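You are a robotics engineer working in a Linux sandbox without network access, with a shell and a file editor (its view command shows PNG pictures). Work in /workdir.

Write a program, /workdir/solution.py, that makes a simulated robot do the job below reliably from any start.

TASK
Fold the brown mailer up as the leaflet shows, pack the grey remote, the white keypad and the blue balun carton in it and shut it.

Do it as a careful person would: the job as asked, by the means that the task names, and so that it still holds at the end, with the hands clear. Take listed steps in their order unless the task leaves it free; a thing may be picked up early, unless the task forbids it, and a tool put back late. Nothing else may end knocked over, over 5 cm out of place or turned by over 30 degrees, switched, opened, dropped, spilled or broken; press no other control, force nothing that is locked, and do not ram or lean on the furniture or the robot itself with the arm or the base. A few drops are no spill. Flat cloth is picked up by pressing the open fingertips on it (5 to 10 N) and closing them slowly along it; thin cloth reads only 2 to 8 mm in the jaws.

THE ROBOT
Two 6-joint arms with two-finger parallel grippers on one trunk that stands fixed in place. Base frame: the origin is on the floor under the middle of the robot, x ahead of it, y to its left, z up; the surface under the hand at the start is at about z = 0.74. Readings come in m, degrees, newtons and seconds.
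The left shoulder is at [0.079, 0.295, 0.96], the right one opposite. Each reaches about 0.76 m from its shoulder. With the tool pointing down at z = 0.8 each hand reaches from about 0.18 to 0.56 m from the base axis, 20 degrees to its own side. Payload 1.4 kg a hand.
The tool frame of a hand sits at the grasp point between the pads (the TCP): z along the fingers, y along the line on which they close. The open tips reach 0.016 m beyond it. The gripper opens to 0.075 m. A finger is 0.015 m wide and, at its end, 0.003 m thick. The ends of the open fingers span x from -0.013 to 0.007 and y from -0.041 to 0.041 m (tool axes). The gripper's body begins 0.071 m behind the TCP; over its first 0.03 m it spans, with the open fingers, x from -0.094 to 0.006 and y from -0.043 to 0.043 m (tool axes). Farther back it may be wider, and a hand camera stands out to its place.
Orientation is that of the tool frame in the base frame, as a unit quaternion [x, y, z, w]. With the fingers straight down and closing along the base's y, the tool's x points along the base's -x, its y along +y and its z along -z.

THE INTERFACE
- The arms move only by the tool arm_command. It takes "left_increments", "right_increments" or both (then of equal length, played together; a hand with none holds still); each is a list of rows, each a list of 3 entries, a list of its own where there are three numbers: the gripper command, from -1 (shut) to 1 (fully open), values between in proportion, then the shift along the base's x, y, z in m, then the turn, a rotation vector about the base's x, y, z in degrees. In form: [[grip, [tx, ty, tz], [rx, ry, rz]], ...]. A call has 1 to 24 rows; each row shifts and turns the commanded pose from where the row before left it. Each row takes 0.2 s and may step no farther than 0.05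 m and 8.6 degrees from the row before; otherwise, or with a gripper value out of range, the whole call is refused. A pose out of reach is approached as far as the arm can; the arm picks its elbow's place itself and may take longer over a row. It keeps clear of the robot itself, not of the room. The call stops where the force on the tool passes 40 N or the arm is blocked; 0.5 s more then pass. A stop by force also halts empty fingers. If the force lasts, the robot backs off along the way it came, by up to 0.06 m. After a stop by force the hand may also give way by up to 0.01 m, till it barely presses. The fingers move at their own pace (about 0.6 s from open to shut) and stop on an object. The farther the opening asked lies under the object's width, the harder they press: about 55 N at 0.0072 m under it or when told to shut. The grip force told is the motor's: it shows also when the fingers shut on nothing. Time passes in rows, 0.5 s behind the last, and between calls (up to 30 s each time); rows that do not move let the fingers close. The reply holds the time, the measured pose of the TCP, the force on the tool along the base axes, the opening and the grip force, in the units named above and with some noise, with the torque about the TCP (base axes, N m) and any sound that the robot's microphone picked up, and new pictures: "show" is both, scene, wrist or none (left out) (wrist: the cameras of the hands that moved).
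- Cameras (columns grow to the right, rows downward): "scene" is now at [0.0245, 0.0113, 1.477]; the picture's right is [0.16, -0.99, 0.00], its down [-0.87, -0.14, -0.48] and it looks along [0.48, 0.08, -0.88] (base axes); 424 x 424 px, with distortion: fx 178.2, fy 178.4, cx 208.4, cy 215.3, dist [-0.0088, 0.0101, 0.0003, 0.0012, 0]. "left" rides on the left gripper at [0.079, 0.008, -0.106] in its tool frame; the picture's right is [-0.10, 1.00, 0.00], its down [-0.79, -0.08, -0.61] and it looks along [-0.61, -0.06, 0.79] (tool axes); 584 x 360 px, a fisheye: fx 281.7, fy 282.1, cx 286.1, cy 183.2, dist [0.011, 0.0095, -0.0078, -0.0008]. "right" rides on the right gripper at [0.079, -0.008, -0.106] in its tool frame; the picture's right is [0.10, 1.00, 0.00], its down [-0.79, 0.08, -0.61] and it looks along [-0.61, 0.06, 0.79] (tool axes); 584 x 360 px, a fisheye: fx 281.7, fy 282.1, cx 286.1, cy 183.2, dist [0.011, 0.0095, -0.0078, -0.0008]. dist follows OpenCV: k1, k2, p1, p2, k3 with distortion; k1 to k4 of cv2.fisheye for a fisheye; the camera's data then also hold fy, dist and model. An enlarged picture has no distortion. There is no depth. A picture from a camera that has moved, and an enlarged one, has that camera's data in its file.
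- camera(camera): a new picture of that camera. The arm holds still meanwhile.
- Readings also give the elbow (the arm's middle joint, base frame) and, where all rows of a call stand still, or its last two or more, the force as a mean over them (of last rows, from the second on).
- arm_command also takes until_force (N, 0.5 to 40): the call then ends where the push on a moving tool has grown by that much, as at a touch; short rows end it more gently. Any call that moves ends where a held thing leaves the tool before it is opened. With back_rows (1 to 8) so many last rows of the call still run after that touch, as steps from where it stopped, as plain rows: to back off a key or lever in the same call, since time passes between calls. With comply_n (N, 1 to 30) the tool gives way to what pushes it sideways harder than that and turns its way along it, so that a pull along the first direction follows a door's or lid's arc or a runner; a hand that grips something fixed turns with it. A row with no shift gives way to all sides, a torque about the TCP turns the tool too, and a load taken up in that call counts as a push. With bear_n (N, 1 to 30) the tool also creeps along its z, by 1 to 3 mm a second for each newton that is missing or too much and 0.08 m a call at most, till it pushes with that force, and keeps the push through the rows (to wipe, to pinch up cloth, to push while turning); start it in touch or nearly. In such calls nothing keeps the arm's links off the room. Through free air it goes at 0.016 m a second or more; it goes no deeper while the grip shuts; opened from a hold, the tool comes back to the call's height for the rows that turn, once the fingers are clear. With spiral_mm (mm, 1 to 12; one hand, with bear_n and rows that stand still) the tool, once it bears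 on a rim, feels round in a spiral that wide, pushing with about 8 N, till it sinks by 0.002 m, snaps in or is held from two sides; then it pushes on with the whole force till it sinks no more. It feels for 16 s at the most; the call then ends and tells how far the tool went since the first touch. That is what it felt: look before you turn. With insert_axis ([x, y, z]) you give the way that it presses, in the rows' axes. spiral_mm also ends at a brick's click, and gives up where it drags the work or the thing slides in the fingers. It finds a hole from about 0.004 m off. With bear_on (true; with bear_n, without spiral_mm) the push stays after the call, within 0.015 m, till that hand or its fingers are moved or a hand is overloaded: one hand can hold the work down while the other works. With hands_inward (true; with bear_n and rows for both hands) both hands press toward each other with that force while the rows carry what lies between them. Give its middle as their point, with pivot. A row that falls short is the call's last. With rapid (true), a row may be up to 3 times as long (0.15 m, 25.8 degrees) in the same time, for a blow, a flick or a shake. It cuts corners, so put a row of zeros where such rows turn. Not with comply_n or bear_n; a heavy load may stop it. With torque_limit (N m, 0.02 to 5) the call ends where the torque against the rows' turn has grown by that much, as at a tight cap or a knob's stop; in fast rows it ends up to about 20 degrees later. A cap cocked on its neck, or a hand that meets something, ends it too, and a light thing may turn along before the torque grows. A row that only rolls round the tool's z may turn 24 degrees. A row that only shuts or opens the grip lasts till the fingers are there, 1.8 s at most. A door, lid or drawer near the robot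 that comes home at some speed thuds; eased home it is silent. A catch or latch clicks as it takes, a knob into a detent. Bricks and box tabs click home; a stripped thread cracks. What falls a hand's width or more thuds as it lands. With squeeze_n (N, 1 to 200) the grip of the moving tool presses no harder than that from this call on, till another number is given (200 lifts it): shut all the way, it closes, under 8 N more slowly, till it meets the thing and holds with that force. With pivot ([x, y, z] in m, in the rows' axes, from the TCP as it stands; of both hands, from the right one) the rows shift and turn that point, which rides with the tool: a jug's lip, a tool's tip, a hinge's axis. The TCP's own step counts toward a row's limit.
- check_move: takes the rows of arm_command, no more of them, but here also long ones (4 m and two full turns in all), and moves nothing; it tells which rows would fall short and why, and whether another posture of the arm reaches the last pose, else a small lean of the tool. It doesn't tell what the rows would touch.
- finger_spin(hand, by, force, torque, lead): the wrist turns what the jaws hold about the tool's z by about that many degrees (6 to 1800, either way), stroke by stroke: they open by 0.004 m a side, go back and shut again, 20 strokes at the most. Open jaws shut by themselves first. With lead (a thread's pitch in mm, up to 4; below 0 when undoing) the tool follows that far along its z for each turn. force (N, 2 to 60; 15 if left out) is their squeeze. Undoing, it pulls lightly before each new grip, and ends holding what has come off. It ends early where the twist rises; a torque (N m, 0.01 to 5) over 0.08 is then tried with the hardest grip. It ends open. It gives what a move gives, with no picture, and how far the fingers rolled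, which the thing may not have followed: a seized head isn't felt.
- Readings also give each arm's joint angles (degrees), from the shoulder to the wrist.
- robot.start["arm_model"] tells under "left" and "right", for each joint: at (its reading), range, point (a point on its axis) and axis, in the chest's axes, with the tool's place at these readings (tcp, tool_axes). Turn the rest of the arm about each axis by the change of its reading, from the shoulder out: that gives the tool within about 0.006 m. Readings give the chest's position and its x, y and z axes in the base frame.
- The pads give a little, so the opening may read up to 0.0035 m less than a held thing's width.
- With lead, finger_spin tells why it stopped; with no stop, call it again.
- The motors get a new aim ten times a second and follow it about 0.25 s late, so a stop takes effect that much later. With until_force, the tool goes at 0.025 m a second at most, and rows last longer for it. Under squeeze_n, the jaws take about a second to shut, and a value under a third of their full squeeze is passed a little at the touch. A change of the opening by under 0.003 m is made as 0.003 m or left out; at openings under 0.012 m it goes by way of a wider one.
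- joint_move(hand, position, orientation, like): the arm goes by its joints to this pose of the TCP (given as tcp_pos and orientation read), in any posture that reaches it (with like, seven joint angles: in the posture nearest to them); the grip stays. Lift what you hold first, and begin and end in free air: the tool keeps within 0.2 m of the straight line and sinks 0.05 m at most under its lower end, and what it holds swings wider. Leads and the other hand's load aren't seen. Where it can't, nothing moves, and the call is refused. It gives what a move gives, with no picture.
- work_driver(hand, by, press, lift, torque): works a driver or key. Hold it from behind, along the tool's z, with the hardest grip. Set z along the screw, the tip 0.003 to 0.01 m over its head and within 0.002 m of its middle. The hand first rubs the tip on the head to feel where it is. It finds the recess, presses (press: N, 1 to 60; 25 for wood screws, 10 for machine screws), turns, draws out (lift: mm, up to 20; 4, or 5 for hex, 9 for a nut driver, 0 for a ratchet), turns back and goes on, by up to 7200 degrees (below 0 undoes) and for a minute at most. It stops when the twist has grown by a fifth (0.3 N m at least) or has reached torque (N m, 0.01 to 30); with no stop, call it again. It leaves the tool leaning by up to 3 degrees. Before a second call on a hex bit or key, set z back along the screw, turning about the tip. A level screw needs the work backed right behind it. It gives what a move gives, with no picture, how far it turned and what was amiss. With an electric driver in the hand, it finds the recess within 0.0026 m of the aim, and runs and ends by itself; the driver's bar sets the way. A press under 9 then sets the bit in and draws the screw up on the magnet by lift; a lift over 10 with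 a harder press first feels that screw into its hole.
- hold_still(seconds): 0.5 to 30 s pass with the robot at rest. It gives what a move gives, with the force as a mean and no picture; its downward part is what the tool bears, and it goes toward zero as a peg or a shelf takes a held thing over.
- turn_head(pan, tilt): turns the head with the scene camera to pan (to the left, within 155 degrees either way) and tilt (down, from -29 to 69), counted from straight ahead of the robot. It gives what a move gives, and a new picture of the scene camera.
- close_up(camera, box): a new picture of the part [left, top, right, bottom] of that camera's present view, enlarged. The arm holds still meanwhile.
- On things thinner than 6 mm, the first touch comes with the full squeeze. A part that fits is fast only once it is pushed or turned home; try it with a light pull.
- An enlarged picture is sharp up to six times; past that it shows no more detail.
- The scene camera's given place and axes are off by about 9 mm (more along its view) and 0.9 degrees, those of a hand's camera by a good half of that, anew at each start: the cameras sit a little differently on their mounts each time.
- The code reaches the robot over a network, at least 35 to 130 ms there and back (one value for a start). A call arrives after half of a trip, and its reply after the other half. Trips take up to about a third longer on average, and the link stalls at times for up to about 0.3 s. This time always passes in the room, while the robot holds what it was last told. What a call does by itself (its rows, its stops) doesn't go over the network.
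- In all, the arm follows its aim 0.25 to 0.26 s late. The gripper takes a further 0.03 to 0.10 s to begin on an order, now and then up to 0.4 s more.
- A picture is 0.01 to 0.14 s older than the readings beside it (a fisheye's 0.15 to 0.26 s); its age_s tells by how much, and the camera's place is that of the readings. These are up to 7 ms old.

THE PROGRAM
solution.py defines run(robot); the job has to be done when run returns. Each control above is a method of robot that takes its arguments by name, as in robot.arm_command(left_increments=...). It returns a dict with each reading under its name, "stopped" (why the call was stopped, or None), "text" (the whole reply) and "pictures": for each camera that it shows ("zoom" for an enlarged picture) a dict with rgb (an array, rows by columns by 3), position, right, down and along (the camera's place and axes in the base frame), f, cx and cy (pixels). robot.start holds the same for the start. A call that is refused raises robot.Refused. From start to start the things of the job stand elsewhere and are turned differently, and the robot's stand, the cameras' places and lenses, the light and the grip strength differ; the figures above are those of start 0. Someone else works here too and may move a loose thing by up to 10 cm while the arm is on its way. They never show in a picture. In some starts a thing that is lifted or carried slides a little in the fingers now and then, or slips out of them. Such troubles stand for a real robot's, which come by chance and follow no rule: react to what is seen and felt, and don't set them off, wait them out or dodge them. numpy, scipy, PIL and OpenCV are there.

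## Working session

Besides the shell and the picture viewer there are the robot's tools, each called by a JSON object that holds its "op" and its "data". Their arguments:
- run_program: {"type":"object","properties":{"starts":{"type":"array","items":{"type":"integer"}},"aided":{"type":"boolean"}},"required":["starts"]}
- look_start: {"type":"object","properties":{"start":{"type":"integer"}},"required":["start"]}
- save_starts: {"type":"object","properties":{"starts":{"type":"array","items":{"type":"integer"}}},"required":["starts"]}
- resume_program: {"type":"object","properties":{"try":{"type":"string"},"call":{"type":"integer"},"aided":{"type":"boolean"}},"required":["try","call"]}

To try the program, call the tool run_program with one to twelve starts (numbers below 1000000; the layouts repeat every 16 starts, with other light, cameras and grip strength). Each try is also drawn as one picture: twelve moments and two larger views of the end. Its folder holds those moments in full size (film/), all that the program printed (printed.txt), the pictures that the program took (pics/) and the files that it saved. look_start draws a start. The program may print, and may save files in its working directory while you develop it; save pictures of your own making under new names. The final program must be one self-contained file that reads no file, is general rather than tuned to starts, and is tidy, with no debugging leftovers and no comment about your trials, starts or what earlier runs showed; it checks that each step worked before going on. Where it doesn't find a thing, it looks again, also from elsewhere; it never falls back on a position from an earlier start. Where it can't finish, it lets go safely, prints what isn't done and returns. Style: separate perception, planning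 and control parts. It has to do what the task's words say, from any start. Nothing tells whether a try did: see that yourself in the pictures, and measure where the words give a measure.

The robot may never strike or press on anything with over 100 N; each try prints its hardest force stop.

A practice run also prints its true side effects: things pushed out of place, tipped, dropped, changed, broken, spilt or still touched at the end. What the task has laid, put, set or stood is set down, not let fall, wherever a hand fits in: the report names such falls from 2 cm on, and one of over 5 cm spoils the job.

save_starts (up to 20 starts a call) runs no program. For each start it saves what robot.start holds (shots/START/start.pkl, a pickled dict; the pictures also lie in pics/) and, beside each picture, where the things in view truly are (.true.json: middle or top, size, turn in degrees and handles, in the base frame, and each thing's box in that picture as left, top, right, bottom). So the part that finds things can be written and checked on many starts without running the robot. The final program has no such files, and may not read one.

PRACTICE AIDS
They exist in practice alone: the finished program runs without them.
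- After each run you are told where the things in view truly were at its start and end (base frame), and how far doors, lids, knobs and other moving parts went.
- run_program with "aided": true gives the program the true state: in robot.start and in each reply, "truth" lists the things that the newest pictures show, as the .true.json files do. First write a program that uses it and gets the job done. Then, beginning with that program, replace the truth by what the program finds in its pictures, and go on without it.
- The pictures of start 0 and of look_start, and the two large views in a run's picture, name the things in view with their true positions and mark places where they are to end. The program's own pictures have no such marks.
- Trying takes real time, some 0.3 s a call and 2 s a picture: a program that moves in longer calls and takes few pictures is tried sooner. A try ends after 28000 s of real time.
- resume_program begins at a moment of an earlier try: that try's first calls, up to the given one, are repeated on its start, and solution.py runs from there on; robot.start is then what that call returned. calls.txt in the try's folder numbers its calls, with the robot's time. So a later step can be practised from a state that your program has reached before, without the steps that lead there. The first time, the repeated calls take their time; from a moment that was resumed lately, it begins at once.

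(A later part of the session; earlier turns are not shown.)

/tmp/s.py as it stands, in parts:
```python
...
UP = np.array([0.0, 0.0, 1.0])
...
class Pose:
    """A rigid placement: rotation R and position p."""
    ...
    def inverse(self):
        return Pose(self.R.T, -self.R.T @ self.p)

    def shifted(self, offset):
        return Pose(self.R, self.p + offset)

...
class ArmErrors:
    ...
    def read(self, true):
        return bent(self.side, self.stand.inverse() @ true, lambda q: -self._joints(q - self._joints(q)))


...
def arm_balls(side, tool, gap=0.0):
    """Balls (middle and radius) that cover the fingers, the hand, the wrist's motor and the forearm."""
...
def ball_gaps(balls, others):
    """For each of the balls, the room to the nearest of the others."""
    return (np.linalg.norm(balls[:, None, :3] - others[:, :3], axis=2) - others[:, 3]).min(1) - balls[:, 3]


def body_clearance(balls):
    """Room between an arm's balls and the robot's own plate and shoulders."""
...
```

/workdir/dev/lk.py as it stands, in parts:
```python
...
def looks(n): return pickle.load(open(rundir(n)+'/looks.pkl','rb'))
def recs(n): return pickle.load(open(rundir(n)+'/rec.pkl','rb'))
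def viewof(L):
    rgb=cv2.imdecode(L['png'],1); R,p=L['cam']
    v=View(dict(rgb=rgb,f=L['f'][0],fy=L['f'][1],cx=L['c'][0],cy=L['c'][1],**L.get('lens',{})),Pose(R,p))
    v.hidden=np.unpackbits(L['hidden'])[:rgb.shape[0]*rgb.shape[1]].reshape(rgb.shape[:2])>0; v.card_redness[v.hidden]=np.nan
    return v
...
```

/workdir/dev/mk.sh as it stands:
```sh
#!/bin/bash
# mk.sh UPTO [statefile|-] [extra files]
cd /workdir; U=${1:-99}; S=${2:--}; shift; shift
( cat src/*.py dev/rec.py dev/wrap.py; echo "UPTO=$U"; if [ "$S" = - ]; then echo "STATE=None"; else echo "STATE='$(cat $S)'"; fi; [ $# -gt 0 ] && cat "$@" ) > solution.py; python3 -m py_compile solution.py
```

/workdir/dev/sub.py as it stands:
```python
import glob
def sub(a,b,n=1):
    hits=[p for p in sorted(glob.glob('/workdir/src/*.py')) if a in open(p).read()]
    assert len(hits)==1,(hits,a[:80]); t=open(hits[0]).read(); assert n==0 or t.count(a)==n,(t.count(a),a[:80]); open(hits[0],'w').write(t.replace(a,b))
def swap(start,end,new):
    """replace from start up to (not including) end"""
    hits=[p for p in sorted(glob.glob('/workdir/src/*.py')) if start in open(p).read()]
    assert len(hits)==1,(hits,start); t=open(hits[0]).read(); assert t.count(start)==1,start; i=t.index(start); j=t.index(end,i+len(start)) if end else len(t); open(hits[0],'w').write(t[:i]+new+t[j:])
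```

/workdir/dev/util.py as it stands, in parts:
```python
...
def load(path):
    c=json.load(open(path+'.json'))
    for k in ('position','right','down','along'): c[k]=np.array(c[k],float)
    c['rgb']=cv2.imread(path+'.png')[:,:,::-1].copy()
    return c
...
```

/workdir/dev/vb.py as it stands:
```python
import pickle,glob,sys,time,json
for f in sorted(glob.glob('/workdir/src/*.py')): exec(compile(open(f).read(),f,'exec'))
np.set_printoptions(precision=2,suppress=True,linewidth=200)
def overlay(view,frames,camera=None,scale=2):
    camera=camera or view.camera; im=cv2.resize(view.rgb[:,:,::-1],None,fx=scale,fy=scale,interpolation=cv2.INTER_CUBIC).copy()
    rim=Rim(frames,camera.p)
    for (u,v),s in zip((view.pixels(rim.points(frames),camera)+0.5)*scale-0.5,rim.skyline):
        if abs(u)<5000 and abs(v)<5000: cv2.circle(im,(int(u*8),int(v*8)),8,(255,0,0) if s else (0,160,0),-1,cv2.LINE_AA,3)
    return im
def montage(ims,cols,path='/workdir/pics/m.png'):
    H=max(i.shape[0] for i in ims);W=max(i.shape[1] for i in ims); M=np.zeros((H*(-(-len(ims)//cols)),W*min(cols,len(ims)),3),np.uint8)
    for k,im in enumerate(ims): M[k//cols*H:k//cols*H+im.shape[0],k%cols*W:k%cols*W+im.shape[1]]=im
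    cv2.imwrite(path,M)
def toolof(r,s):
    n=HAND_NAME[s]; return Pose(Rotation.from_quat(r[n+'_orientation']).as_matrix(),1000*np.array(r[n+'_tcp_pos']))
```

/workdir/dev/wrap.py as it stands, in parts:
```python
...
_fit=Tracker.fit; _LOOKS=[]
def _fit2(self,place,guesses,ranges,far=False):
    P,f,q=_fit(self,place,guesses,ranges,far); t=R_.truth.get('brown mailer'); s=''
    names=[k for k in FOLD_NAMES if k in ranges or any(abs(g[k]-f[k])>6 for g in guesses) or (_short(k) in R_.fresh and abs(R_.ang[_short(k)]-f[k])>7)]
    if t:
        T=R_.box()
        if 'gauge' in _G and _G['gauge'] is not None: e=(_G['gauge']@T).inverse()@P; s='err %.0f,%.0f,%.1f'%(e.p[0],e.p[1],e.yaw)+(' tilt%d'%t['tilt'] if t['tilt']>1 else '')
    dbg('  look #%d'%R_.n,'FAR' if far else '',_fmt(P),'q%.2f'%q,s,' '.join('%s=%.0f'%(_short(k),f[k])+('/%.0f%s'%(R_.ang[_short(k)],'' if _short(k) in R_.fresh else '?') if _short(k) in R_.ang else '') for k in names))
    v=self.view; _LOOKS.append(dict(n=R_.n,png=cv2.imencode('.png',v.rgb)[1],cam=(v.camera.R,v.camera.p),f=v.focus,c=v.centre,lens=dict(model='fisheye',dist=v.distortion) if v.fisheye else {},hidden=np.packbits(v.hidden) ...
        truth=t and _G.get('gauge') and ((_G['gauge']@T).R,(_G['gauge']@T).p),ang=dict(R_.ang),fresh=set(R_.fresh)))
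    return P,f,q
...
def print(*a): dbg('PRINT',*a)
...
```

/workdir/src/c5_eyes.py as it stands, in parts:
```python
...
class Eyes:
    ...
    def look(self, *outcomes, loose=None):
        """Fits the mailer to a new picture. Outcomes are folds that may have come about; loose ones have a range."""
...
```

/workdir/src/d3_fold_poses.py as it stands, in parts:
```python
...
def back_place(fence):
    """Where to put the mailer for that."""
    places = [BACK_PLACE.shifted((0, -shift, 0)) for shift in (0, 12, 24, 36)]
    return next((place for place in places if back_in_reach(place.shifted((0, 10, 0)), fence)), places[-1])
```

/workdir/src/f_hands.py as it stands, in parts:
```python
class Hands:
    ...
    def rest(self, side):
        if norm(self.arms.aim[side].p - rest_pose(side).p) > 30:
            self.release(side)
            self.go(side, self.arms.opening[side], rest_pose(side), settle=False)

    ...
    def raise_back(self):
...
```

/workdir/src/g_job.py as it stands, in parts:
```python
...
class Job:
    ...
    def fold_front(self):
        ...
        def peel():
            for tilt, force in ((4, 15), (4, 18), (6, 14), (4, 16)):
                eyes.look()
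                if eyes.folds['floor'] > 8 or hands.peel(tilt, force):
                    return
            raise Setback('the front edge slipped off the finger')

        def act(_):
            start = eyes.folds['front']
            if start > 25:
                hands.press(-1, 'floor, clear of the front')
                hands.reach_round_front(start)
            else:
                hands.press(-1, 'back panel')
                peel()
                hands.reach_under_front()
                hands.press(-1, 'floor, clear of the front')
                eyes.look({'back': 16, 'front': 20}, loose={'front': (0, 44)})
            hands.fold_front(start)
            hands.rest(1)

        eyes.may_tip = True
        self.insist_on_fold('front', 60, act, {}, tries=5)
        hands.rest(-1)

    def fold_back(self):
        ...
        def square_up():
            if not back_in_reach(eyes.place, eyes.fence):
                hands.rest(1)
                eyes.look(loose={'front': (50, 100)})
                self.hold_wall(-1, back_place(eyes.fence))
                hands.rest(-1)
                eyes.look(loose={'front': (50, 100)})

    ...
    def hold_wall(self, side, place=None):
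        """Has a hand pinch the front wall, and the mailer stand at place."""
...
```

```bash
cd /workdir; python3 - <<'EOF'
exec(open('/workdir/dev/sub.py').read())
sub("if eyes.folds['floor'] > 8 or hands.peel","if eyes.folds['back'] > 8 or hands.peel")
EOF
sed -i "s/    dbg('  look #%d'%R_.n,'FAR' if far else '',/    dbg('  look #%d'%R_.n,'FAR' if far else '','TIP%d'%f['floor'] if f.get('floor') else '',/" dev/wrap.py
cat > /tmp/t.py <<'EOF'
exec(open('/workdir/dev/lk.py').read().split("if __name__")[0])
class E(Eyes):
    def __init__(s): pass
def test(run,n,outs,loose,base=None):
    L=[L for L in looks(run) if L['n']==n][0]; v=viewof(L); e=E(); e.place=Pose(*L['place']); e.may_tip=True
    g=[{**L['guesses'][-1],'floor':0.,**(base or {}),**o} for o in outs]; t=time.time()
    P,f,q=e._fit(v,g,{'back':(0,32),**loose},False)
    err=Pose(*L['truth']).inverse()@P
    print(run,n,'q%.2f (was %.2f)'%(q,L['out'][3]),'floor %d back %d/%d front %d/%d'%(f['floor'],f['back'],L['ang']['back'],f['front'],L['ang']['front']),err.p[:2].round(),round(err.yaw,1),'%.1fs'%(time.time()-t))
test('124_start172',245,[{}],{'front':(50,100)})
test('124_start172',247,[{'back':48},{}],{'back':(-10,110)})
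test('124_start175',203,[{'back':16,'front':20}],{'front':(0,44)})
test('124_start175',250,[{'back':16,'front':20}],{'front':(0,44)})
test('124_start172',225,[{'back':16,'front':20}],{'front':(0,44)})
test('124_start175',209,[{'front':70},{}],{'front':(-10,110)})
for n in (148,159,170): test('124_start164',n,[{}],{})
test('124_start164',184,[{'front':70},{}],{'front':(-10,110)})
for n in (231,242,253): test('120_start112',n,[{}],{})
EOF
python3 /tmp/t.py
```

```text
124_start172 245 q0.96 (was 0.54) floor 16 back 17/16 front 77/75 [-0.  0.] -0.7 3.3s
124_start172 247 q0.80 (was 0.65) floor 16 back 17/16 front 89/75 [-0.  0.] -0.7 6.4s
124_start175 203 q0.66 (was 0.57) floor 6 back 33/17 front 23/31 [3. 1.] 1.5 3.0s
124_start175 250 q0.93 (was 0.82) floor 0 back 19/17 front 24/23 [ 1. -1.] -0.4 1.1s
124_start172 225 q0.92 (was 0.86) floor 0 back 19/17 front 21/20 [-0. -0.] -0.4 1.1s
124_start175 209 q0.86 (was 0.71) floor 16 back 17/17 front 20/18 [1. 0.] -0.2 7.7s
124_start164 148 q0.96 (was 0.96) floor 0 back 0/0 front 0/0 [-1. -0.] -0.3 0.6s
124_start164 159 q0.95 (was 0.95) floor 0 back 0/3 front 0/0 [-1.  1.] 0.3 0.6s
124_start164 170 q0.92 (was 0.75) floor 11 back 11/10 front 0/0 [-2. -1.] -0.1 1.6s
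124_start164 184 q0.90 (was 0.77) floor 11 back 13/11 front 3/0 [-2. -1.] 0.2 7.6s
120_start112 231 q0.96 (was 0.96) floor 0 back 0/1 front 0/0 [-2.  0.] 0.0 0.6s
120_start112 242 q0.97 (was 0.97) floor 0 back 0/2 front 0/0 [-2. -0.] -0.8 0.6s
120_start112 253 q0.95 (was 0.95) floor 0 back 0/4 front 0/0 [-1.  0.] -0.5 0.6s
```

```bash
cd /workdir; python3 dev/lk.py 124_start175 203r 203 250r; python3 dev/tr.py 124_start175 -1 193 203 floor 0 front back | cut -c1-150;  python3 dev/tr.py 124_start175 1 186 194 floor 1 front back | cut -c1-150
```

```text
193 arm_ [17. 91. -2.] gap0 F [ 1. -2. 23.] front=1 back=19 box 445 27 -59 tilt19 row 5 (right hand): the force on t 
194 arm_ [ 8. 98. 69.] gap0 F [-1.  1. -3.] front=1 back=19 box 447 27 -59 tilt19  
195 arm_ [50. 12. 59.] gap0 F [-3.  5. -2.] front=1 back=19 box 447 27 -59 tilt19  
196 arm_ [51. 10. 25.] gap0 F [1. 0. 2.] front=1 back=19 box 447 27 -59 tilt19  
197 hold [47. 13. 25.] gap0 F [0. 1. 2.] front=1 back=19 box 447 27 -59 tilt19  
198 arm_ [45. 18. 26.] gap0 F [ 5. -5.  3.] front=1 back=19 box 447 27 -59 tilt19  
199 arm_ [45. 17. 16.] gap0 F [-3.  3.  3.] front=6 back=18 box 447 27 -58 tilt17 row 5 (left hand): the force on th 
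200 arm_ [45. 17. 15.] gap0 F [1. 1. 4.] front=7 back=17 box 447 27 -58 tilt16 row 4 (left hand): the force on th 
201 arm_ [47. 16.  9.] gap0 F [-1.  2. 17.] front=17 back=17 box 447 27 -57 tilt9  
202 arm_ [47. 15.  4.] gap0 F [-1. -0. 18.] front=31 back=17 box 446 26 -57 tilt6  
186 arm_ [ 49. -95. 141.] gap75 F [-1.  4.  1.] front=1 back=12 box 443 26 -59 tilt12  
187 arm_ [  73. -130.   58.] gap55 F [-1.  0.  3.] front=1 back=12 box 443 26 -59 tilt12  
188 hold [  72. -124.   64.] gap55 F [-0.  0.  2.] front=1 back=12 box 443 26 -59 tilt12  
189 arm_ [  72. -129.   10.] gap55 F [ 1. -1.  3.] front=1 back=12 box 443 26 -59 tilt12  
190 arm_ [ 61. -46. 102.] gap55 F [-1. -1. -6.] front=2 back=43 box 456 34 -59 tilt43  
191 hold [ 61. -46. 102.] gap55 F [-1.  0. -4.] front=2 back=43 box 456 34 -59 tilt43  
192 arm_ [ 63. -89.  13.] gap55 F [0. 1. 4.] front=1 back=19 box 445 27 -59 tilt19  
193 arm_ [ 67. -73.  -2.] gap54 F [ -1. -15.   8.] front=1 back=19 box 445 27 -59 tilt19 row 5 (right hand): the force on t 
194 arm_ [ 72. -44.  -1.] gap55 F [  0. -10.  16.] front=1 back=19 box 447 27 -59 tilt19  
```

View /workdir/pics/m.png

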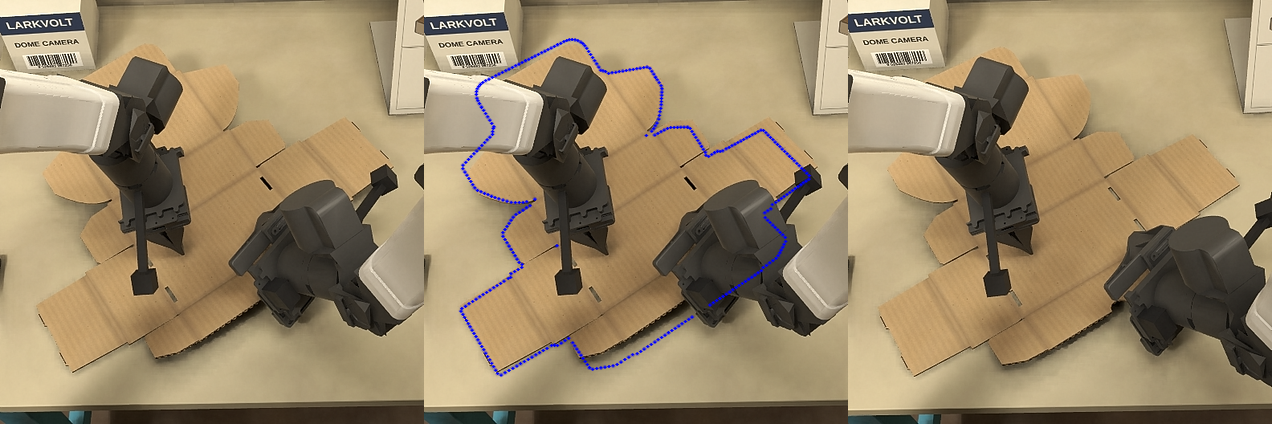

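```bash
cd /workdir; cat src/e_control.py; python3 - <<'EOF'
exec(open('/workdir/dev/lk.py').read().split("if __name__")[0])
for c in recs('124_start175'):
    if c['n'] in (192,193,194,240,241,242):
        r=c['r']; print(c['n'],{k:(np.round(np.sum([x[1] for x in v],0)*1000,1),len(v)) if 'incr' in k else v for k,v in c['kw'].items()},r['time_s'],r['right_tcp_pos'],r['right_ft_force'],r['right_joint angles'],r['stopped'])
EOF
```

```text
# ---------------------------------------------------------------------------
# Control
# ---------------------------------------------------------------------------

ROW_TIME, ROWS_PER_CALL, ROW_TURN = 0.2, 24, 7.2
FAST, SLOW, CREEP = 200.0, 60.0, 25.0
FRICTION_LAG = vec(0.05, 0.22, 0.15, 0.57, 0.45, 0.47)
ARM_SAG = 2.0 * UP


class Arms:
    """Drives both arms to true poses: it allows for their calibration, their sag and their joints' friction."""

    def __init__(self, robot):
        self.robot = robot
        self.reading = robot.start
        self.errors = {s: ArmErrors(s) for s in SIDES}
        self.lead = {s: np.zeros(6) for s in SIDES}
        self.opening = {s: self.gap(s) if self.gap(s) > 4 else 0.0 for s in SIDES}
        self.aim, self.sent, self.clicks = {}, {}, 0
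        for side in SIDES:
            self.take_stock(side)

    def read_tool(self, side):
        name = HAND_NAME[side]
        return Pose(Rotation.from_quat(self.reading[name + '_orientation']).as_matrix(),
                    1000 * np.array(self.reading[name + '_tcp_pos']))

    def tool(self, side):
        return self.errors[side].true(self.read_tool(side))

    def gap(self, side):
        return 1000 * self.reading[HAND_NAME[side] + '_finger_gap']

    def force(self, side):
        return np.array(self.reading[HAND_NAME[side] + '_ft_force'])

    def wait(self, seconds):
        self._note(self.robot.hold_still(seconds=seconds))

    def _note(self, reading):
        self.reading = reading
        self.clicks += 'click' in reading.get('heard', '')

    def _command(self, side, read):
        return bent(side, read, lambda q: self.lead[side]).shifted(ARM_SAG)

    def take_stock(self, side):
        """Works out from a resting, free hand what it was last told."""
        self.aim[side], self.sent[side] = self.tool(side), self._command(side, self.read_tool(side))

    def _steps(self, side, path, speed):
        """Pose and opening for each row of a path of poses; a plain number in it sets the opening from there on."""
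        steps, at, opening = [], self.aim[side], self.opening[side]
        for item in path:
            if isinstance(item, Pose):
                steps, at = steps + [(pose, opening) for pose in between(side, at, item, speed * ROW_TIME, ROW_TURN)], item
            else:
                opening = float(item)
        return steps if isinstance(path[-1], Pose) else steps + [(at, opening)]

    def _row(self, side, pose, opening):
        shift = swing = np.zeros(3)
        if pose is not self.aim[side]:
            before, after = self.errors[side].read(self.aim[side]), self.errors[side].read(pose)
            travel = joints_for(side, after) - joints_for(side, before)
            self.lead[side] = np.clip(self.lead[side] + 3 * travel, -FRICTION_LAG, FRICTION_LAG)
            last, command = self.sent[side], self._command(side, after)
            shift, swing = command.p - last.p, turn_vector(command.R @ last.R.T)
            shift, swing = shift / max(1, norm(shift) / 49.5), swing / max(1, norm(swing) / 8.5)
            self.aim[side], self.sent[side] = pose, Pose(turn(swing) @ last.R, last.p + shift)
        self.opening[side] = opening
        return [min(1.0, 2 * opening / OPEN - 1), (shift / 1000).tolist(), swing.tolist()]

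    def move_both(self, paths, speed=FAST, holding=False, **options):
        """Plays a path for each hand. False where a touch that was asked for ended it; any other stop is a setback.
        Card that slides off a finger is no reason to stop, unless the hand is holding something."""
        steps = {s: self._steps(s, path, speed) for s, path in paths.items()}
        length, done = max(len(own) for own in steps.values()), 0
        steps = {s: own + own[-1:] * (length - len(own)) for s, own in steps.items()}
        while done < length:
            rows = {HAND_NAME[s] + '_increments': [self._row(s, *step) for step in own[done:done + ROWS_PER_CALL]]
                    for s, own in steps.items()}
            self._note(self.robot.arm_command(show='none', **rows, **options))
            stop = self.reading['stopped']
            for side in steps:
                if stop or any(key.startswith(HAND_NAME[side] + ' hand out of reach') for key in self.reading):
                    self.aim[side], self.sent[side] = self.tool(side), self.read_tool(side)
            if not stop:
                done += ROWS_PER_CALL
                continue
            slip = re.search(r'row (\d+).*left the tool', stop)
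            if 'until_force' in options and not slip:
                return False
            if holding or not slip:
                raise Setback(stop)
            done += max(1, min(int(slip.group(1)), length - done - 1))
        return True

    def move(self, side, *path, speed=FAST, **options):
        return self.move_both({side: path}, speed, **options)

    def follow(self, side, *path, speed=SLOW, **options):
        return self.move_both({side: path}, speed, **options)

    def shift(self, side, offset, **options):
        return self.follow(side, self.aim[side].shifted(offset), **options)

    def settle(self, side, tolerance=1.5, tries=2):
        """Corrects a free hand until it rests where it aims."""
        goal = self.aim[side]
        for _ in range(tries):
            self.wait(0.5)
            if norm(goal.p - self.tool(side).p) < tolerance:
                return
            self.take_stock(side)
            self.follow(side, goal)

    def touch(self, side, height, force=9, **options):
        """Lowers the hand onto what is expected so far below it. Gives the height that was left, or None where it met nothing.
        The joints' friction can pass for a touch, so an early one counts only when it comes again."""
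        level, goal = self.aim[side].p[2] - height, self.aim[side].shifted(-(height + 16) * UP)
        for _ in range(5):
            before = self.tool(side).p[2]
            if self.follow(side, goal, speed=CREEP, until_force=force, **options):
                return None
            if self.tool(side).p[2] < level + 5 or self.tool(side).p[2] > before - 1.5:
                break
        return self.tool(side).p[2] - level
192 {'show': 'none', 'right_increments': (array([-40. , -23.5, -93.9]), 11)} 278.8 [0.3889, -0.0659, 0.7973] [0.8, 0.2, 3.8] [40.0, 29.4, 0.0, 150.7, -52.4, 86.1, -91.4] None
193 {'show': 'none', 'right_increments': (array([  1.3,   1.6, -28.2]), 6), 'until_force': 9} 280.8 [0.4043, -0.0611, 0.7819] [-13.7, -5.9, 8.4] [39.0, 35.1, 0.0, 146.6, -53.6, 85.6, -94.0] stopped in row 5 (right hand): the force on the tool changed by as much as was asked; the commanded pose now lies on the row's line, as far along as the tool got
194 {'show': 'none', 'left_increments': (array([ 3.1, -0.3, 69.5]), 2)} 283.4 [0.4333, -0.0472, 0.7825] [-8.4, -4.6, 15.9] [37.5, 34.8, 0.0, 136.5, -38.1, 84.4, -99.9] None
240 {'show': 'none', 'right_increments': (array([-38.7, -25.6, -94.2]), 11)} 382.2 [0.3994, -0.0665, 0.7962] [0.5, -1.1, 3.5] [37.4, 29.8, 0.0, 148.7, -49.9, 82.2, -95.4] None
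241 {'show': 'none', 'right_increments': (array([  1.4,   1.5, -28.2]), 6), 'until_force': 9} 383.8 [0.4025, -0.0652, 0.7848] [-1.7, -1.0, 2.9] [37.5, 34.7, 0.0, 148.3, -55.8, 82.7, -95.5] stopped in row 5 (right hand): the force on the tool changed by as much as was asked; the commanded pose now lies on the row's line, as far along as the tool got
242 {'show': 'none', 'left_increments': (array([ 3. , -0.3, 69.6]), 2)} 384.8 [0.4023, -0.0653, 0.7851] [-3.1, -1.7, 4.1] [37.5, 34.6, 0.0, 148.4, -55.9, 82.7, -95.5] None
```

```bash
cd /workdir; cat src/a_geom.py | sed -n 95,239p; grep -n "WALLS_PLACE =\|BACK_PLACE =\|SIDES_PLACE =" -A1 src/*.py; grep -n "def blank_is_placed" -A6 src/*.py
```

```text
    """Tool axes with the fingers leaning by tilt toward azimuth; at roll 0 the camera trails."""
    z = vec(cos(azimuth) * sin(tilt), sin(azimuth) * sin(tilt), -cos(tilt))
    x = vec(-cos(azimuth) * cos(tilt), -sin(azimuth) * cos(tilt), -sin(tilt))
    return np.column_stack([x, np.cross(z, x), z]) @ turn_z(roll)


# ---------------------------------------------------------------------------
# The arms
# ---------------------------------------------------------------------------

JOINT_RANGE = np.array([[-148, 173], [-88, 118], [2, 175], [-88, 88], [2, 178], [-118, 118]], float)
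UPPER_ARM, FOREARM, FOREARM_KINK, WRIST_LINK = 264.0, 252.3, 13.76, 73.7
WRIST_IN_TOOL = vec(-44.0, 0.0, -166.4)
TIP = 16.0
OPEN = 75.0


def shoulder(side):
    return vec(60.0, -300.0 * side, 960.0)


def joints_for(side, tool):
    """Joint angles that reach a tool pose, or point at it where the arm is too short."""
    reach = tool(WRIST_IN_TOOL) - shoulder(side)
    heading = atan2(reach[1], reach[0])
    out, across = vec(cos(heading), sin(heading), 0), vec(-sin(heading), cos(heading), 0)
    x, z = tool.R[:, 0], tool.R[:, 2]
    pitch = atan2(z @ out, z[2]) % 360
    link = out * sin(pitch) + UP * cos(pitch)
    reach = reach - WRIST_LINK * link
    r, h = reach @ out - 20.0, reach[2]
    c = (r * r + h * h - UPPER_ARM ** 2 - FOREARM ** 2) / (2 * UPPER_ARM * FOREARM)
    bend = np.degrees(np.arccos(np.clip(c, -1, 1)))
    q2 = atan2(r, h) - atan2(FOREARM * sin(bend), UPPER_ARM + FOREARM * cos(bend))
    q3 = bend + FOREARM_KINK
    x0 = np.cross(across, link)
    return vec(side * heading, q2, q3, pitch - q2 - q3, 90 - side * np.degrees(np.arcsin(z @ across)),
               side * atan2(np.cross(x0, x) @ z, x0 @ x))


def arm_shape(side, q):
    """Tool pose and the chain (shoulder, elbow, forearm end, wrist) for joint angles q."""
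    heading, pitch = side * q[0], q[1] + q[2] + q[3]
    out, across = vec(cos(heading), sin(heading), 0), vec(-sin(heading), cos(heading), 0)
    chain = [shoulder(side) + 20.0 * out]
    for length, a in ((UPPER_ARM, q[1]), (FOREARM, q[1] + q[2] - FOREARM_KINK), (WRIST_LINK, pitch)):
        chain.append(chain[-1] + length * (out * sin(a) + UP * cos(a)))
    link = out * sin(pitch) + UP * cos(pitch)
    swing = side * (90 - q[4])
    z, x = link * cos(swing) + across * sin(swing), np.cross(across, link)
    R = np.column_stack([x, np.cross(z, x), z]) @ turn_z(side * q[5])
    return Pose(R, chain[-1] - R @ WRIST_IN_TOOL), np.array(chain)


def joint_margin(side, tool):
    """Degrees left to the nearest joint limit; a nearly straight elbow counts as a limit."""
    q = joints_for(side, tool)
    return min(np.minimum(q - JOINT_RANGE[:, 0], JOINT_RANGE[:, 1] - q).min(), q[2] - FOREARM_KINK - 12)


JOINT_GIVE = np.degrees(1 / vec(350, 400, 550, 35, 17, 11))
HAND_SAG = vec(0, -0.05, -0.03, -0.5, -0.85, -0.2)
HAND_MIDDLE = vec(-25, 0, -120)


def joint_torques(side, q, point, force):
    """Torques (N m) with which the joints press a point of the tool with a force (N)."""
    tool, chain = arm_shape(side, q)
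    across = vec(-sin(side * q[0]), cos(side * q[0]), 0)
    axes = [side * UP, across, across, across, side * np.cross(across, unit(chain[3] - chain[2])), side * tool.R[:, 2]]
    origins = np.array([shoulder(side), *chain, chain[3]])
    return np.cross(axes, tool(point) - origins) @ np.asarray(force, float) / 1000


def bent(side, tool, change):
    """A tool pose after its joints have turned by change(joint angles)."""
    q = joints_for(side, tool)
    before, after = arm_shape(side, q)[0], arm_shape(side, q + change(q))[0]
    return Pose(after.R @ before.R.T @ tool.R, tool.p + after.p - before.p)


def leaning(side, tool, force, point=(0, 0, TIP)):
    """The pose to command so that a point of the tool, blocked where it is, presses with this force (N)."""
    return bent(side, tool, lambda q: JOINT_GIVE * joint_torques(side, q, point, force))


class ArmErrors:
    """How an arm differs from its readings: offsets of its joints, sag of its wrist and the set of its shoulder."""

    def __init__(self, side, offsets=np.zeros(6), stand=Pose()):
        self.side, self.offsets, self.stand = side, offsets, stand

    def _joints(self, q):
        return self.offsets + HAND_SAG * joint_torques(self.side, q, HAND_MIDDLE, 9.81 * UP)

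    def true(self, read):
        return self.stand @ bent(self.side, read, self._joints)

    def read(self, true):
        return bent(self.side, self.stand.inverse() @ true, lambda q: -self._joints(q - self._joints(q)))


FINGER_BALLS = np.array([(0, 2, 8, 9), (-10, 4, -12, 15), (-8, 8, -38, 16), (-38, 6, -42, 16), (-70, 6, -60, 16)], float)
PALM_BALLS = np.array([(x, y, -80, 17) for x in (-80, -45, -10) for y in (-35, 35)]
                      + [(-45, 0, -105, 33), (35, 0, -125, 14), (82, 0, -120, 28), (-44, 0, -166, 42)], float)


def arm_balls(side, tool, gap=0.0):
    """Balls (middle and radius) that cover the fingers, the hand, the wrist's motor and the forearm."""
    q = joints_for(side, tool)
    _, elbow, bend, wrist = arm_shape(side, q)[1]
    finger = FINGER_BALLS + (0, gap / 2, 0, 0)
    hand = np.vstack([finger, finger * (1, -1, 1, 1), PALM_BALLS])
    motor = wrist - 45 * np.cross(vec(-sin(side * q[0]), cos(side * q[0]), 0), unit(wrist - bend))
    arm = [(*motor, 40)] + [(*(bend + t * (elbow - bend)), 42) for t in (0, 0.25, 0.5, 0.75, 1)]
    return np.vstack([np.column_stack([tool(hand[:, :3]), hand[:, 3]]), arm])


def ball_gaps(balls, others):
    """For each of the balls, the room to the nearest of the others."""
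    return (np.linalg.norm(balls[:, None, :3] - others[:, :3], axis=2) - others[:, 3]).min(1) - balls[:, 3]


def body_clearance(balls):
    """Room between an arm's balls and the robot's own plate and shoulders."""
    x, y, z, radius = balls[:-3].T
    plate = np.stack([x - 170, z - 868], -1)
    plate = np.linalg.norm(np.maximum(plate, 0), axis=-1) + np.minimum(plate.max(-1), 0)
    shoulders = np.linalg.norm([x - 15, np.abs(y) - 300, np.maximum(z - 950, 0)], axis=0) - 111
    return (np.minimum(plate, shoulders) - radius).min()


def between(side, a, b, stride, swing_stride):
    """Poses from a to b in even steps. Wide turns follow the joints, so that they stay within range."""
    swing = turn_vector(b.R @ a.R.T)
    qa, qb = joints_for(side, a), joints_for(side, b)
    n = max(1, int(np.ceil(max(norm(b.p - a.p) / stride, norm(swing) / swing_stride) - 1e-6)))
    while True:
        steps = np.arange(1, n + 1) / n
        turns = [arm_shape(side, qa + t * (qb - qa))[0].R if norm(swing) > 30 else turn(t * swing) @ a.R for t in steps]
        turns[-1] = b.R
        widest = max(norm(turn_vector(v @ u.T)) for u, v in zip([a.R] + turns, turns))
        if widest <= swing_stride + 0.1 or n > 80:
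            return [Pose(R, a.p + t * (b.p - a.p)) for R, t in zip(turns, steps)]
        n += 1
src/d2_table_moves.py:7:WALLS_PLACE = flat_pose(446, 15, -62)
src/d2_table_moves.py:8:BACK_PLACE = flat_pose(434, 10, -61)
src/d2_table_moves.py:9:SIDES_PLACE = flat_pose(400, -10, -90)
src/d2_table_moves.py-10-TURNING_POINT = vec(390, 30, TABLE_Z)
src/d2_table_moves.py:28:def blank_is_placed(place):
src/d2_table_moves.py-29-    return norm(WALLS_PLACE.p - place.p) < 14 and abs(wrap(WALLS_PLACE.yaw - place.yaw)) < 5
src/d2_table_moves.py-30-
src/d2_table_moves.py-31-
src/d2_table_moves.py-32-def drag_stroke(place):
src/d2_table_moves.py-33-    """Shift and turn for the blank's next stroke. Wide turns are made in the middle of the table, where there is room."""
src/d2_table_moves.py-34-    swing, middle = wrap(WALLS_PLACE.yaw - place.yaw), place(BLANK_MIDDLE)
```

```bash
cd /workdir; cat > /tmp/t.py <<'EOF'
exec(open('/workdir/dev/lk.py').read().split("if __name__")[0])
import re,os
for d in sorted(glob.glob('runs/1[012]*')):
    if not os.path.exists(d+'/rec.pkl'): continue
    for m in re.finditer(r'> reach_under_front #(\d+)-(\d+)',open(d+'/log.txt').read()):
        a,b=map(int,m.groups()); C={c['n']:c for c in pickle.load(open(d+'/rec.pkl','rb'))}
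        k=max(n for n in range(a+1,b+1) if 'until_force' not in C[n]['kw'])
        if b+1 not in C: continue
        T0,T1,T2=[toolof(C[n]['r'],1) for n in (k,b,b+1)]
        B=arm_balls(1,T0.shifted(-28*UP),55)
        print(d[5:],T0.p.round(),'move',(T1.p-T0.p).round(),(T2.p-T1.p).round(),'q3 %.0f'%C[k]['r']['right_joint angles'][3],'body %.0f'%body_clearance(B),'other %.0f'%ball_gaps(B,arm_balls(-1,toolof(C[k]['r'],-1))).min(),[key for n in range(a+1,b+1) for key in C[n]['r'] if 'reach' in key or 'clear' in key])
EOF
python3 /tmp/t.py | cut -c1-200 | tail -48
```

```text
102_start85 [388. -68. 791.] move [  3.   0. -10.] [-0.  0.  0.] q3 150 body 26 other 140 []
102_start87 [398. -64. 795.] move [  3.   1. -12.] [-0.  0.  0.] q3 148 body 30 other 132 []
102_start90 [392. -73. 784.] move [ 3.  0. -7.] [ 0. -0. -1.] q3 150 body 25 other 132 []
102_start91 [394. -76. 786.] move [  4.   2. -11.] [0. 0. 0.] q3 150 body 32 other 133 []
102_start92 [386. -70. 789.] move [  5.   1. -11.] [-3. -0.  0.] q3 151 body 26 other 140 []
102_start94 [389. -71. 791.] move [  4.   2. -10.] [-1. -1. -1.] q3 151 body 29 other 141 []
109_start106 [392. -71. 786.] move [ 3.  0. -9.] [0. 0. 0.] q3 149 body 26 other 130 []
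109_start108 [391. -68. 791.] move [  2.   1. -13.] [-0. -0.  0.] q3 150 body 32 other 135 []
109_start88 [ 387. -104.  771.] move [  3.   1. -12.] [-1. -1. -1.] q3 151 body 30 other 150 []
109_start89 [397. -86. 792.] move [  3.   1. -11.] [ 1.  0. -0.] q3 151 body 28 other 137 []
109_start93 [386. -81. 783.] move [  2.   1. -12.] [-0.  0.  0.] q3 151 body 25 other 151 []
109_start95 [388. -68. 794.] move [ 3.  2. -9.] [0. 1. 0.] q3 151 body 27 other 144 []
116_start112 [399. -92. 782.] move [  3.   1. -14.] [0. 0. 0.] q3 149 body 36 other 134 []
116_start113 [392. -83. 790.] move [  4.   1. -13.] [-0.  0.  0.] q3 151 body 30 other 139 []
116_start114 [404. -92. 781.] move [  2.   2. -15.] [ 0.  0. -0.] q3 148 body 42 other 136 []
116_start115 [398. -76. 785.] move [  1.   0. -12.] [0. 0. 0.] q3 149 body 34 other 132 []
116_start116 [397. -65. 798.] move [ 3.  1. -7.] [-1. -1. -1.] q3 149 body 26 other 129 []
116_start118 [400. -84. 792.] move [  5.   3. -10.] [-1. -0.  1.] q3 151 body 35 other 137 []
121_start133 [386. -67. 792.] move [  2.  -0. -11.] [-0. -0.  0.] q3 150 body 25 other 135 []
121_start135 [396. -64. 791.] move [  2.  -0. -10.] [-0. -0.  0.] q3 148 body 30 other 133 []
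121_start136 [ 387. -100.  770.] move [  3.   1. -12.] [ 0. -0.  0.] q3 150 body 28 other 145 []
121_start137 [397. -82. 793.] move [  2.   1. -12.] [-0.  0.  0.] q3 151 body 29 other 140 []
121_start142 [396. -71. 790.] move [  3.   1. -10.] [-1. -0.  0.] q3 150 body 32 other 140 []
122_start139 [395. -76. 785.] move [ 3.  2. -9.] [-0. -0. -0.] q3 150 body 32 other 138 []
122_start144 [398. -91. 778.] move [  3.   1. -10.] [0. 0. 0.] q3 150 body 31 other 136 []
122_start145 [398. -76. 789.] move [  3.   0. -11.] [1. 0. 1.] q3 149 body 33 other 136 []
122_start147 [399. -83. 783.] move [  3.   1. -10.] [ 0. -0. -0.] q3 149 body 35 other 135 []
122_start150 [404. -79. 793.] move [  2.   0. -10.] [-0.  0.  0.] q3 149 body 38 other 134 []
122_start154 [390. -72. 787.] move [ 4.  2. -9.] [-1. -1. -1.] q3 150 body 27 other 129 []
124_start161 [397. -82. 788.] move [  4.   2. -10.] [-0. -0. -1.] q3 150 body 32 other 142 []
124_start164 [407. -70. 803.] move [  3.   1. -13.] [-0. -0. -1.] q3 148 body 39 other 127 []
124_start167 [398. -66. 793.] move [  1.   1. -12.] [0. 0. 0.] q3 148 body 31 other 134 []
124_start172 [393. -70. 788.] move [  2.   0. -11.] [-0. -0.  0.] q3 150 body 31 other 139 []
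124_start173 [386. -81. 783.] move [  1.  -0. -12.] [-0. -0.  0.] q3 151 body 26 other 149 []
124_start175 [389. -66. 797.] move [ 15.   5. -15.] [29. 14.  1.] q3 151 body 28 other 140 []
124_start175 [399. -66. 796.] move [  3.   1. -11.] [-0. -0.  0.] q3 149 body 38 other 142 []
```

```bash
cd /workdir; cat > /tmp/x.py <<'EOF'
_fb=Job.fold_back
def _fb2(self): self.eyes.may_tip=True; self.eyes.folds.setdefault('floor',0.); return _fb(self)
Job.fold_back=_fb2
EOF
dev/mk.sh 4 runs/124_start172/state_232.b64 /tmp/x.py
```

```text
(no output)
```

{"op": "resume_program", "data": {"try": "124_start172", "call": 232, "aided": true}}

```text
start 172: the program ran to its end; ended at 471 s after 55 calls; force stops 0; side effects: none; picture: runs/125_start172/film.png
truly, at the start (base frame, m): brown mailer middle [0.489, -0.12, 0.741], turned 29.0 degrees; grey remote middle [0.414, 0.235, 0.748], turned -96.0 degrees; brown mailer inside top [0.487, -0.116, 0.743], turned 29.0 degrees; white keypad middle [0.508, -0.35, 0.748], turned -72.0 degrees; blue balun carton middle [0.38, -0.364, 0.748], turned 105.0 degrees; brown mailer left inner wall middle [0.31, -0.22, 0.741], turned to 0.0 degrees (shut 90.0, open 0.0); brown mailer left wall top middle [0.342, -0.203, 0.741], turned to -0.0 degrees (shut 90.0, open 0.0); brown mailer left lid wing middle [0.304, -0.019, 0.741], turned to 0.0 degrees (shut 90.0, open 0.0); brown mailer left outer wall middle [0.374, -0.185, 0.741], turned to -0.0 degrees (shut 90.0, open 0.0); brown mailer left front ear middle [0.428, -0.256, 0.741], turned to -0.0 degrees (shut 90.0, open 0.0); brown mailer tuck flap middle [0.36, 0.109, 0.741], turned to -0.0 degrees (shut 90.0, open 0.0); brown mailer left back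 ear middle [0.341, -0.101, 0.741], turned to 0.0 degrees (shut 90.0, open 0.0); brown mailer lid middle [0.401, 0.036, 0.741], turned to -0.0 degrees (shut 90.0, open 0.0); brown mailer back wall middle [0.445, -0.041, 0.741], turned to -0.0 degrees (shut 90.0, open 0.0); brown mailer front wall middle [0.533, -0.198, 0.741], turned to 0.0 degrees (shut 90.0, open 0.0); brown mailer right lid wing middle [0.499, 0.09, 0.741], turned to 0.0 degrees (shut 90.0, open 0.0)
truly, at the end (base frame, m): brown mailer middle [0.437, 0.016, 0.741], turned -60.0 degrees; grey remote middle [0.399, -0.459, 0.748], turned -70.0 degrees; brown mailer inside top [0.44, 0.018, 0.743], turned -60.0 degrees; white keypad middle [0.508, -0.35, 0.748], turned -72.0 degrees; blue balun carton middle [0.38, -0.364, 0.748], turned 105.0 degrees; brown mailer left inner wall middle [0.334, 0.194, 0.742], turned to -0.0 degrees (shut 90.0, open 0.0); brown mailer left lid wing middle [0.438, 0.146, 0.863], turned to 6.3 degrees (shut 90.0, open 0.0); brown mailer left wall top middle [0.352, 0.163, 0.742], turned to 0.0 degrees (shut 90.0, open 0.0); brown mailer left back ear middle [0.429, 0.151, 0.773], turned to -0.5 degrees (shut 90.0, open 0.0); brown mailer left outer wall middle [0.371, 0.131, 0.742], turned to 0.0 degrees (shut 90.0, open 0.0); brown mailer right front ear middle [0.44, -0.12, 0.772], turned to -0.5 degrees (shut 90.0, open 0.0); brown mailer left front ear middle [0.32, 0.088, 0.772], turned to -0.5 degrees (shut 90.0, open 0.0); brown mailer right inner wall middle [0.539, -0.161, 0.742], turned to 0.6 degrees (shut 90.0, open 0.0); brown mailer right wall top middle [0.521, -0.13, 0.742], turned to -0.7 degrees (shut 90.0, open 0.0); brown mailer tuck flap middle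 [0.502, 0.054, 0.947], turned to -0.0 degrees (shut 90.0, open 0.0); brown mailer front wall middle [0.38, -0.016, 0.774], turned to 74.4 degrees (shut 90.0, open 0.0)
truly, parts that move: brown mailer left inner wall turns from 90 (shut) to 0 (open) degrees: 0 at the start, 0 to 0 on the way, -0 at the end; brown mailer left wall top turns from 90 (shut) to 0 (open) degrees: -0 at the start, -0 to -0 on the way, 0 at the end; brown mailer left lid wing turns from 90 (shut) to 0 (open) degrees: 0 at the start, -0.1 to 8.7 on the way, 6.3 at the end; brown mailer left outer wall turns from 90 (shut) to 0 (open) degrees: -0 at the start, -0.4 to 3.1 on the way, 0 at the end; brown mailer left front ear turns from 90 (shut) to 0 (open) degrees: -0 at the start, -0.6 to 0.3 on the way, -0.5 at the end; brown mailer tuck flap turns from 90 (shut) to 0 (open) degrees: -0 at the start, -0 to 0.4 on the way, -0 at the end; brown mailer left back ear turns from 90 (shut) to 0 (open) degrees: 0 at the start, -14.9 to 0.1 on the way, -0.5 at the end; brown mailer lid turns from 90 (shut) to 0 (open) degrees: -0 at the start, -0.1 to 15.8 on the way, 2.6 at the end
DONE
```

```bash
cd /workdir; cut -c1-150 runs/125_start172/log.txt; cat dev/s.py
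```

```text
-- the back folded #232
  look #233   (443,19,-55) q0.62 err -0,-0,-0.8 tilt18 front=83/75 back=1/17?
  look #233  TIP16 (445,20,-55) q0.96 err 0,3,-0.9 tilt18 front=77/75 back=14/17?
> pinch_wall -1 #233-241 t372 
> shift_mailer -1 (434,10,-61) #241-242 t373 
  look #243   (438,10,-60) q0.91 err 0,1,-0.3 tilt2 back=17/17
  look #247   (437,11,-60) q0.61 err -0,-1,-0.6 tilt17 front=83/75 back=2/17?
  look #247  TIP16 (438,11,-60) q0.97 err 0,-0,-0.5 tilt17 front=51/75 back=17/17?
> press 1 floor, clear of the lid #247-253 t393 
  look #254   (438,12,-60) q0.93 err -1,0,-0.6 front=69/75 back=17/17
> raise_back #254-263 t420 
  look #265   (441,12,-61) q0.91 err -1,1,-0.7 back=47/46
-- the back folded #265
> press 1 side flap #265-273 t436 
  look #274   (439,12,-62) q0.91 err -1,0,-0.9 back=47/45
> fold_back #274-283 t463 
  look #285   (438,10,-61) q0.98 err -0,0,-0.0 front=75/74 back=83/84
DONE #287 t471 cpu14
import sys,glob,re
pat=sys.argv[1] if len(sys.argv)>1 else sorted(glob.glob('/workdir/runs/*'))[-1].split('/')[-1][:3]
for d in sorted(glob.glob('/workdir/runs/%s*'%pat),key=lambda d:int(d.split('start')[-1])):
    try: t=open(d+'/log.txt').read().splitlines()
    except OSError: continue
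    out=[];blocks=[]
    for l in t:
        if l.startswith('-- '): blocks.append([l])
        elif blocks: blocks[-1].append(l)
    for b in blocks:
        acts=[l.split()[1] for l in b if l.startswith('> ')]; rep={a:acts.count(a) for a in acts if acts.count(a)>(2 if a=='press' else 1) and a not in('pinch_wall','shift_mailer')}
        sb=[l.split('SETBACK')[1][:60] if 'SETBACK' in l else l[15:90] for l in b if 'SETBACK' in l or (l.startswith('PRINT') and not any('SETBACK' in m for m in b))]
        qs=[float(x) for l in b for x in re.findall(r' q(\d\.\d+)',l)]; es=[max(abs(float(x)),abs(float(y))) for l in b if 'look' in l for x,y in re.findall(r'err (-?\d+),(-?\d+)',l)]
        ro=[int(y)-int(x) for l in b if 'roll_side' in l for x,y in re.findall(r'#(\d+)-(\d+)',l)]
        fs=[l[7:60] for l in b if 'STOP' in l and 'held thing' not in l]; miss=[l.split()[1] for l in b if l.startswith('  item') and 'None' in l]
        s=' '.join(['%s*%d'%kv for kv in rep.items()]+['!'+x.strip() for x in sb+fs]+(['q%.2f'%min(qs)] if qs and min(qs)<0.7 else [])+(['e%d'%max(es)] if es and max(es)>4 else [])+['roll%d'%x for x in ro if x>30]+(['miss%d'%len(miss)] if miss else []))
        if s: out.append('[%s: %s]'%(b[0][3:].replace(' out of the way',' stow').replace('the ',''),s))
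    print(d.split('/')[-1],' '.join(out),'=>',t[-1][:100] if not t[-1].startswith('>') else t[-2][:100]) if t else 0
```

```bash
cd /workdir; python3 - <<'EOF'
exec(open('/workdir/dev/sub.py').read())
sub("""                hands.rest(1)
                eyes.look(loose={'front': (50, 100)})
                self.hold_wall(-1, back_place(eyes.fence))
                hands.rest(-1)
                eyes.look(loose={'front': (50, 100)})
""","""                hands.rest(1)
                eyes.look()
                self.hold_wall(-1, back_place(eyes.fence))
                hands.rest(-1)
                eyes.look({'front': 75.0}, loose={'front': (62, 92)})
""")
sub("""            eyes.look(loose={'front': (50, 100)})
            hands.raise_back()
""","""            eyes.look(loose={'front': (56, 92)})
            hands.raise_back()
""")
EOF
cat > /tmp/x.py <<'EOF'
_ff=Job.fold_front
def _ff2(self): self.eyes.folds.setdefault('floor',0.); return _ff(self)
Job.fold_front=_ff2
EOF
dev/mk.sh 4 runs/124_start164/state_139.b64 /tmp/x.py
```

```text
(no output)
```

{"op": "resume_program", "data": {"try": "124_start164", "call": 139, "aided": true}}

```text
start 164: the program ran to its end; ended at 384 s after 84 calls; force stops 0; side effects: none; picture: runs/126_start164/film.png
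truly, at the start (base frame, m): brown mailer middle [0.292, 0.028, 0.741], turned -104.0 degrees; grey remote middle [0.452, 0.37, 0.748], turned 15.0 degrees; brown mailer inside top [0.296, 0.027, 0.743], turned -104.0 degrees; white keypad middle [0.344, -0.412, 0.748], turned -164.0 degrees; blue balun carton middle [0.361, -0.259, 0.748], turned -52.0 degrees; brown mailer right back ear middle [0.348, -0.111, 0.741], turned to 0.0 degrees (shut 90.0, open 0.0); brown mailer left outer wall middle [0.324, 0.156, 0.741], turned to -0.0 degrees (shut 90.0, open 0.0); brown mailer back wall middle [0.379, 0.005, 0.741], turned to -0.0 degrees (shut 90.0, open 0.0); brown mailer right lid wing middle [0.437, -0.125, 0.741], turned to 0.0 degrees (shut 90.0, open 0.0); brown mailer left back ear middle [0.407, 0.122, 0.741], turned to 0.0 degrees (shut 90.0, open 0.0); brown mailer right wall top middle [0.25, -0.136, 0.741], turned to 0.0 degrees (shut 90.0, open 0.0); brown mailer left wall top middle [0.333, 0.191, 0.741], turned to 0.0 degrees (shut 90.0, open 0.0); brown mailer right inner wall middle [0.241, -0.171, 0.741], turned to 0.0 degrees (shut 90.0, open 0.0); brown mailer front wall middle [0.205, 0.049, 0.741], turned to 0.0 degrees (shut 90.0, open 0.0); brown mailer right outer wall middle [0.259, -0.1, 0.741], turned to -0.0 degrees (shut 90.0, open 0.0); brown mailer left front ear middle [0.235, 0.166, 0.741], turned to -0.0 degrees (shut 90.0, open 0.0)
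truly, at the end (base frame, m): brown mailer middle [0.453, 0.018, 0.741], turned -57.0 degrees; grey remote middle [0.452, 0.37, 0.748], turned 15.0 degrees; brown mailer inside top [0.456, 0.021, 0.743], turned -57.0 degrees; white keypad middle [0.344, -0.412, 0.748], turned -164.0 degrees; blue balun carton middle [0.274, -0.306, 0.748], turned -49.0 degrees; brown mailer left inner wall middle [0.341, 0.19, 0.742], turned to 0.1 degrees (shut 90.0, open 0.0); brown mailer left lid wing middle [0.45, 0.15, 0.863], turned to 3.2 degrees (shut 90.0, open 0.0); brown mailer left wall top middle [0.361, 0.16, 0.742], turned to -0.0 degrees (shut 90.0, open 0.0); brown mailer left back ear middle [0.438, 0.152, 0.773], turned to -0.4 degrees (shut 90.0, open 0.0); brown mailer left outer wall middle [0.381, 0.129, 0.742], turned to 0.0 degrees (shut 90.0, open 0.0); brown mailer left front ear middle [0.331, 0.083, 0.772], turned to -0.1 degrees (shut 90.0, open 0.0); brown mailer right front ear middle [0.462, -0.119, 0.772], turned to 0.0 degrees (shut 90.0, open 0.0); brown mailer tuck flap middle [0.519, 0.061, 0.947], turned to 0.1 degrees (shut 90.0, open 0.0); brown mailer lid middle [0.512, 0.057, 0.863], turned to 1.2 degrees (shut 90.0, open 0.0); emitter middle [0.388, -0.63, 0.763], turned -90.0 degrees; brown mailer front wall middle [0.397, -0.018, 0.773], turned to 70.7 degrees (shut 90.0, open 0.0)
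truly, parts that move: brown mailer right back ear turns from 90 (shut) to 0 (open) degrees: 0 at the start, -14.9 to 0.1 on the way, -0.4 at the end; brown mailer left outer wall turns from 90 (shut) to 0 (open) degrees: -0 at the start, -0 to 3.1 on the way, 0 at the end; brown mailer back wall turns from 90 (shut) to 0 (open) degrees: -0 at the start, -0 to 89 on the way, 83 at the end; brown mailer right lid wing turns from 90 (shut) to 0 (open) degrees: 0 at the start, 0 to 0.1 on the way, 0.1 at the end; brown mailer left back ear turns from 90 (shut) to 0 (open) degrees: 0 at the start, -14.9 to 0.1 on the way, -0.4 at the end; brown mailer right wall top turns from 90 (shut) to 0 (open) degrees: 0 at the start, -0.8 to 0 on the way, -0.3 at the end; brown mailer left wall top turns from 90 (shut) to 0 (open) degrees: 0 at the start, -0.1 to 0 on the way, -0 at the end; brown mailer right inner wall turns from 90 (shut) to 0 (open) degrees: 0 at the start, 0 to 0.9 on the way, 0.4 at the end
DONE
```

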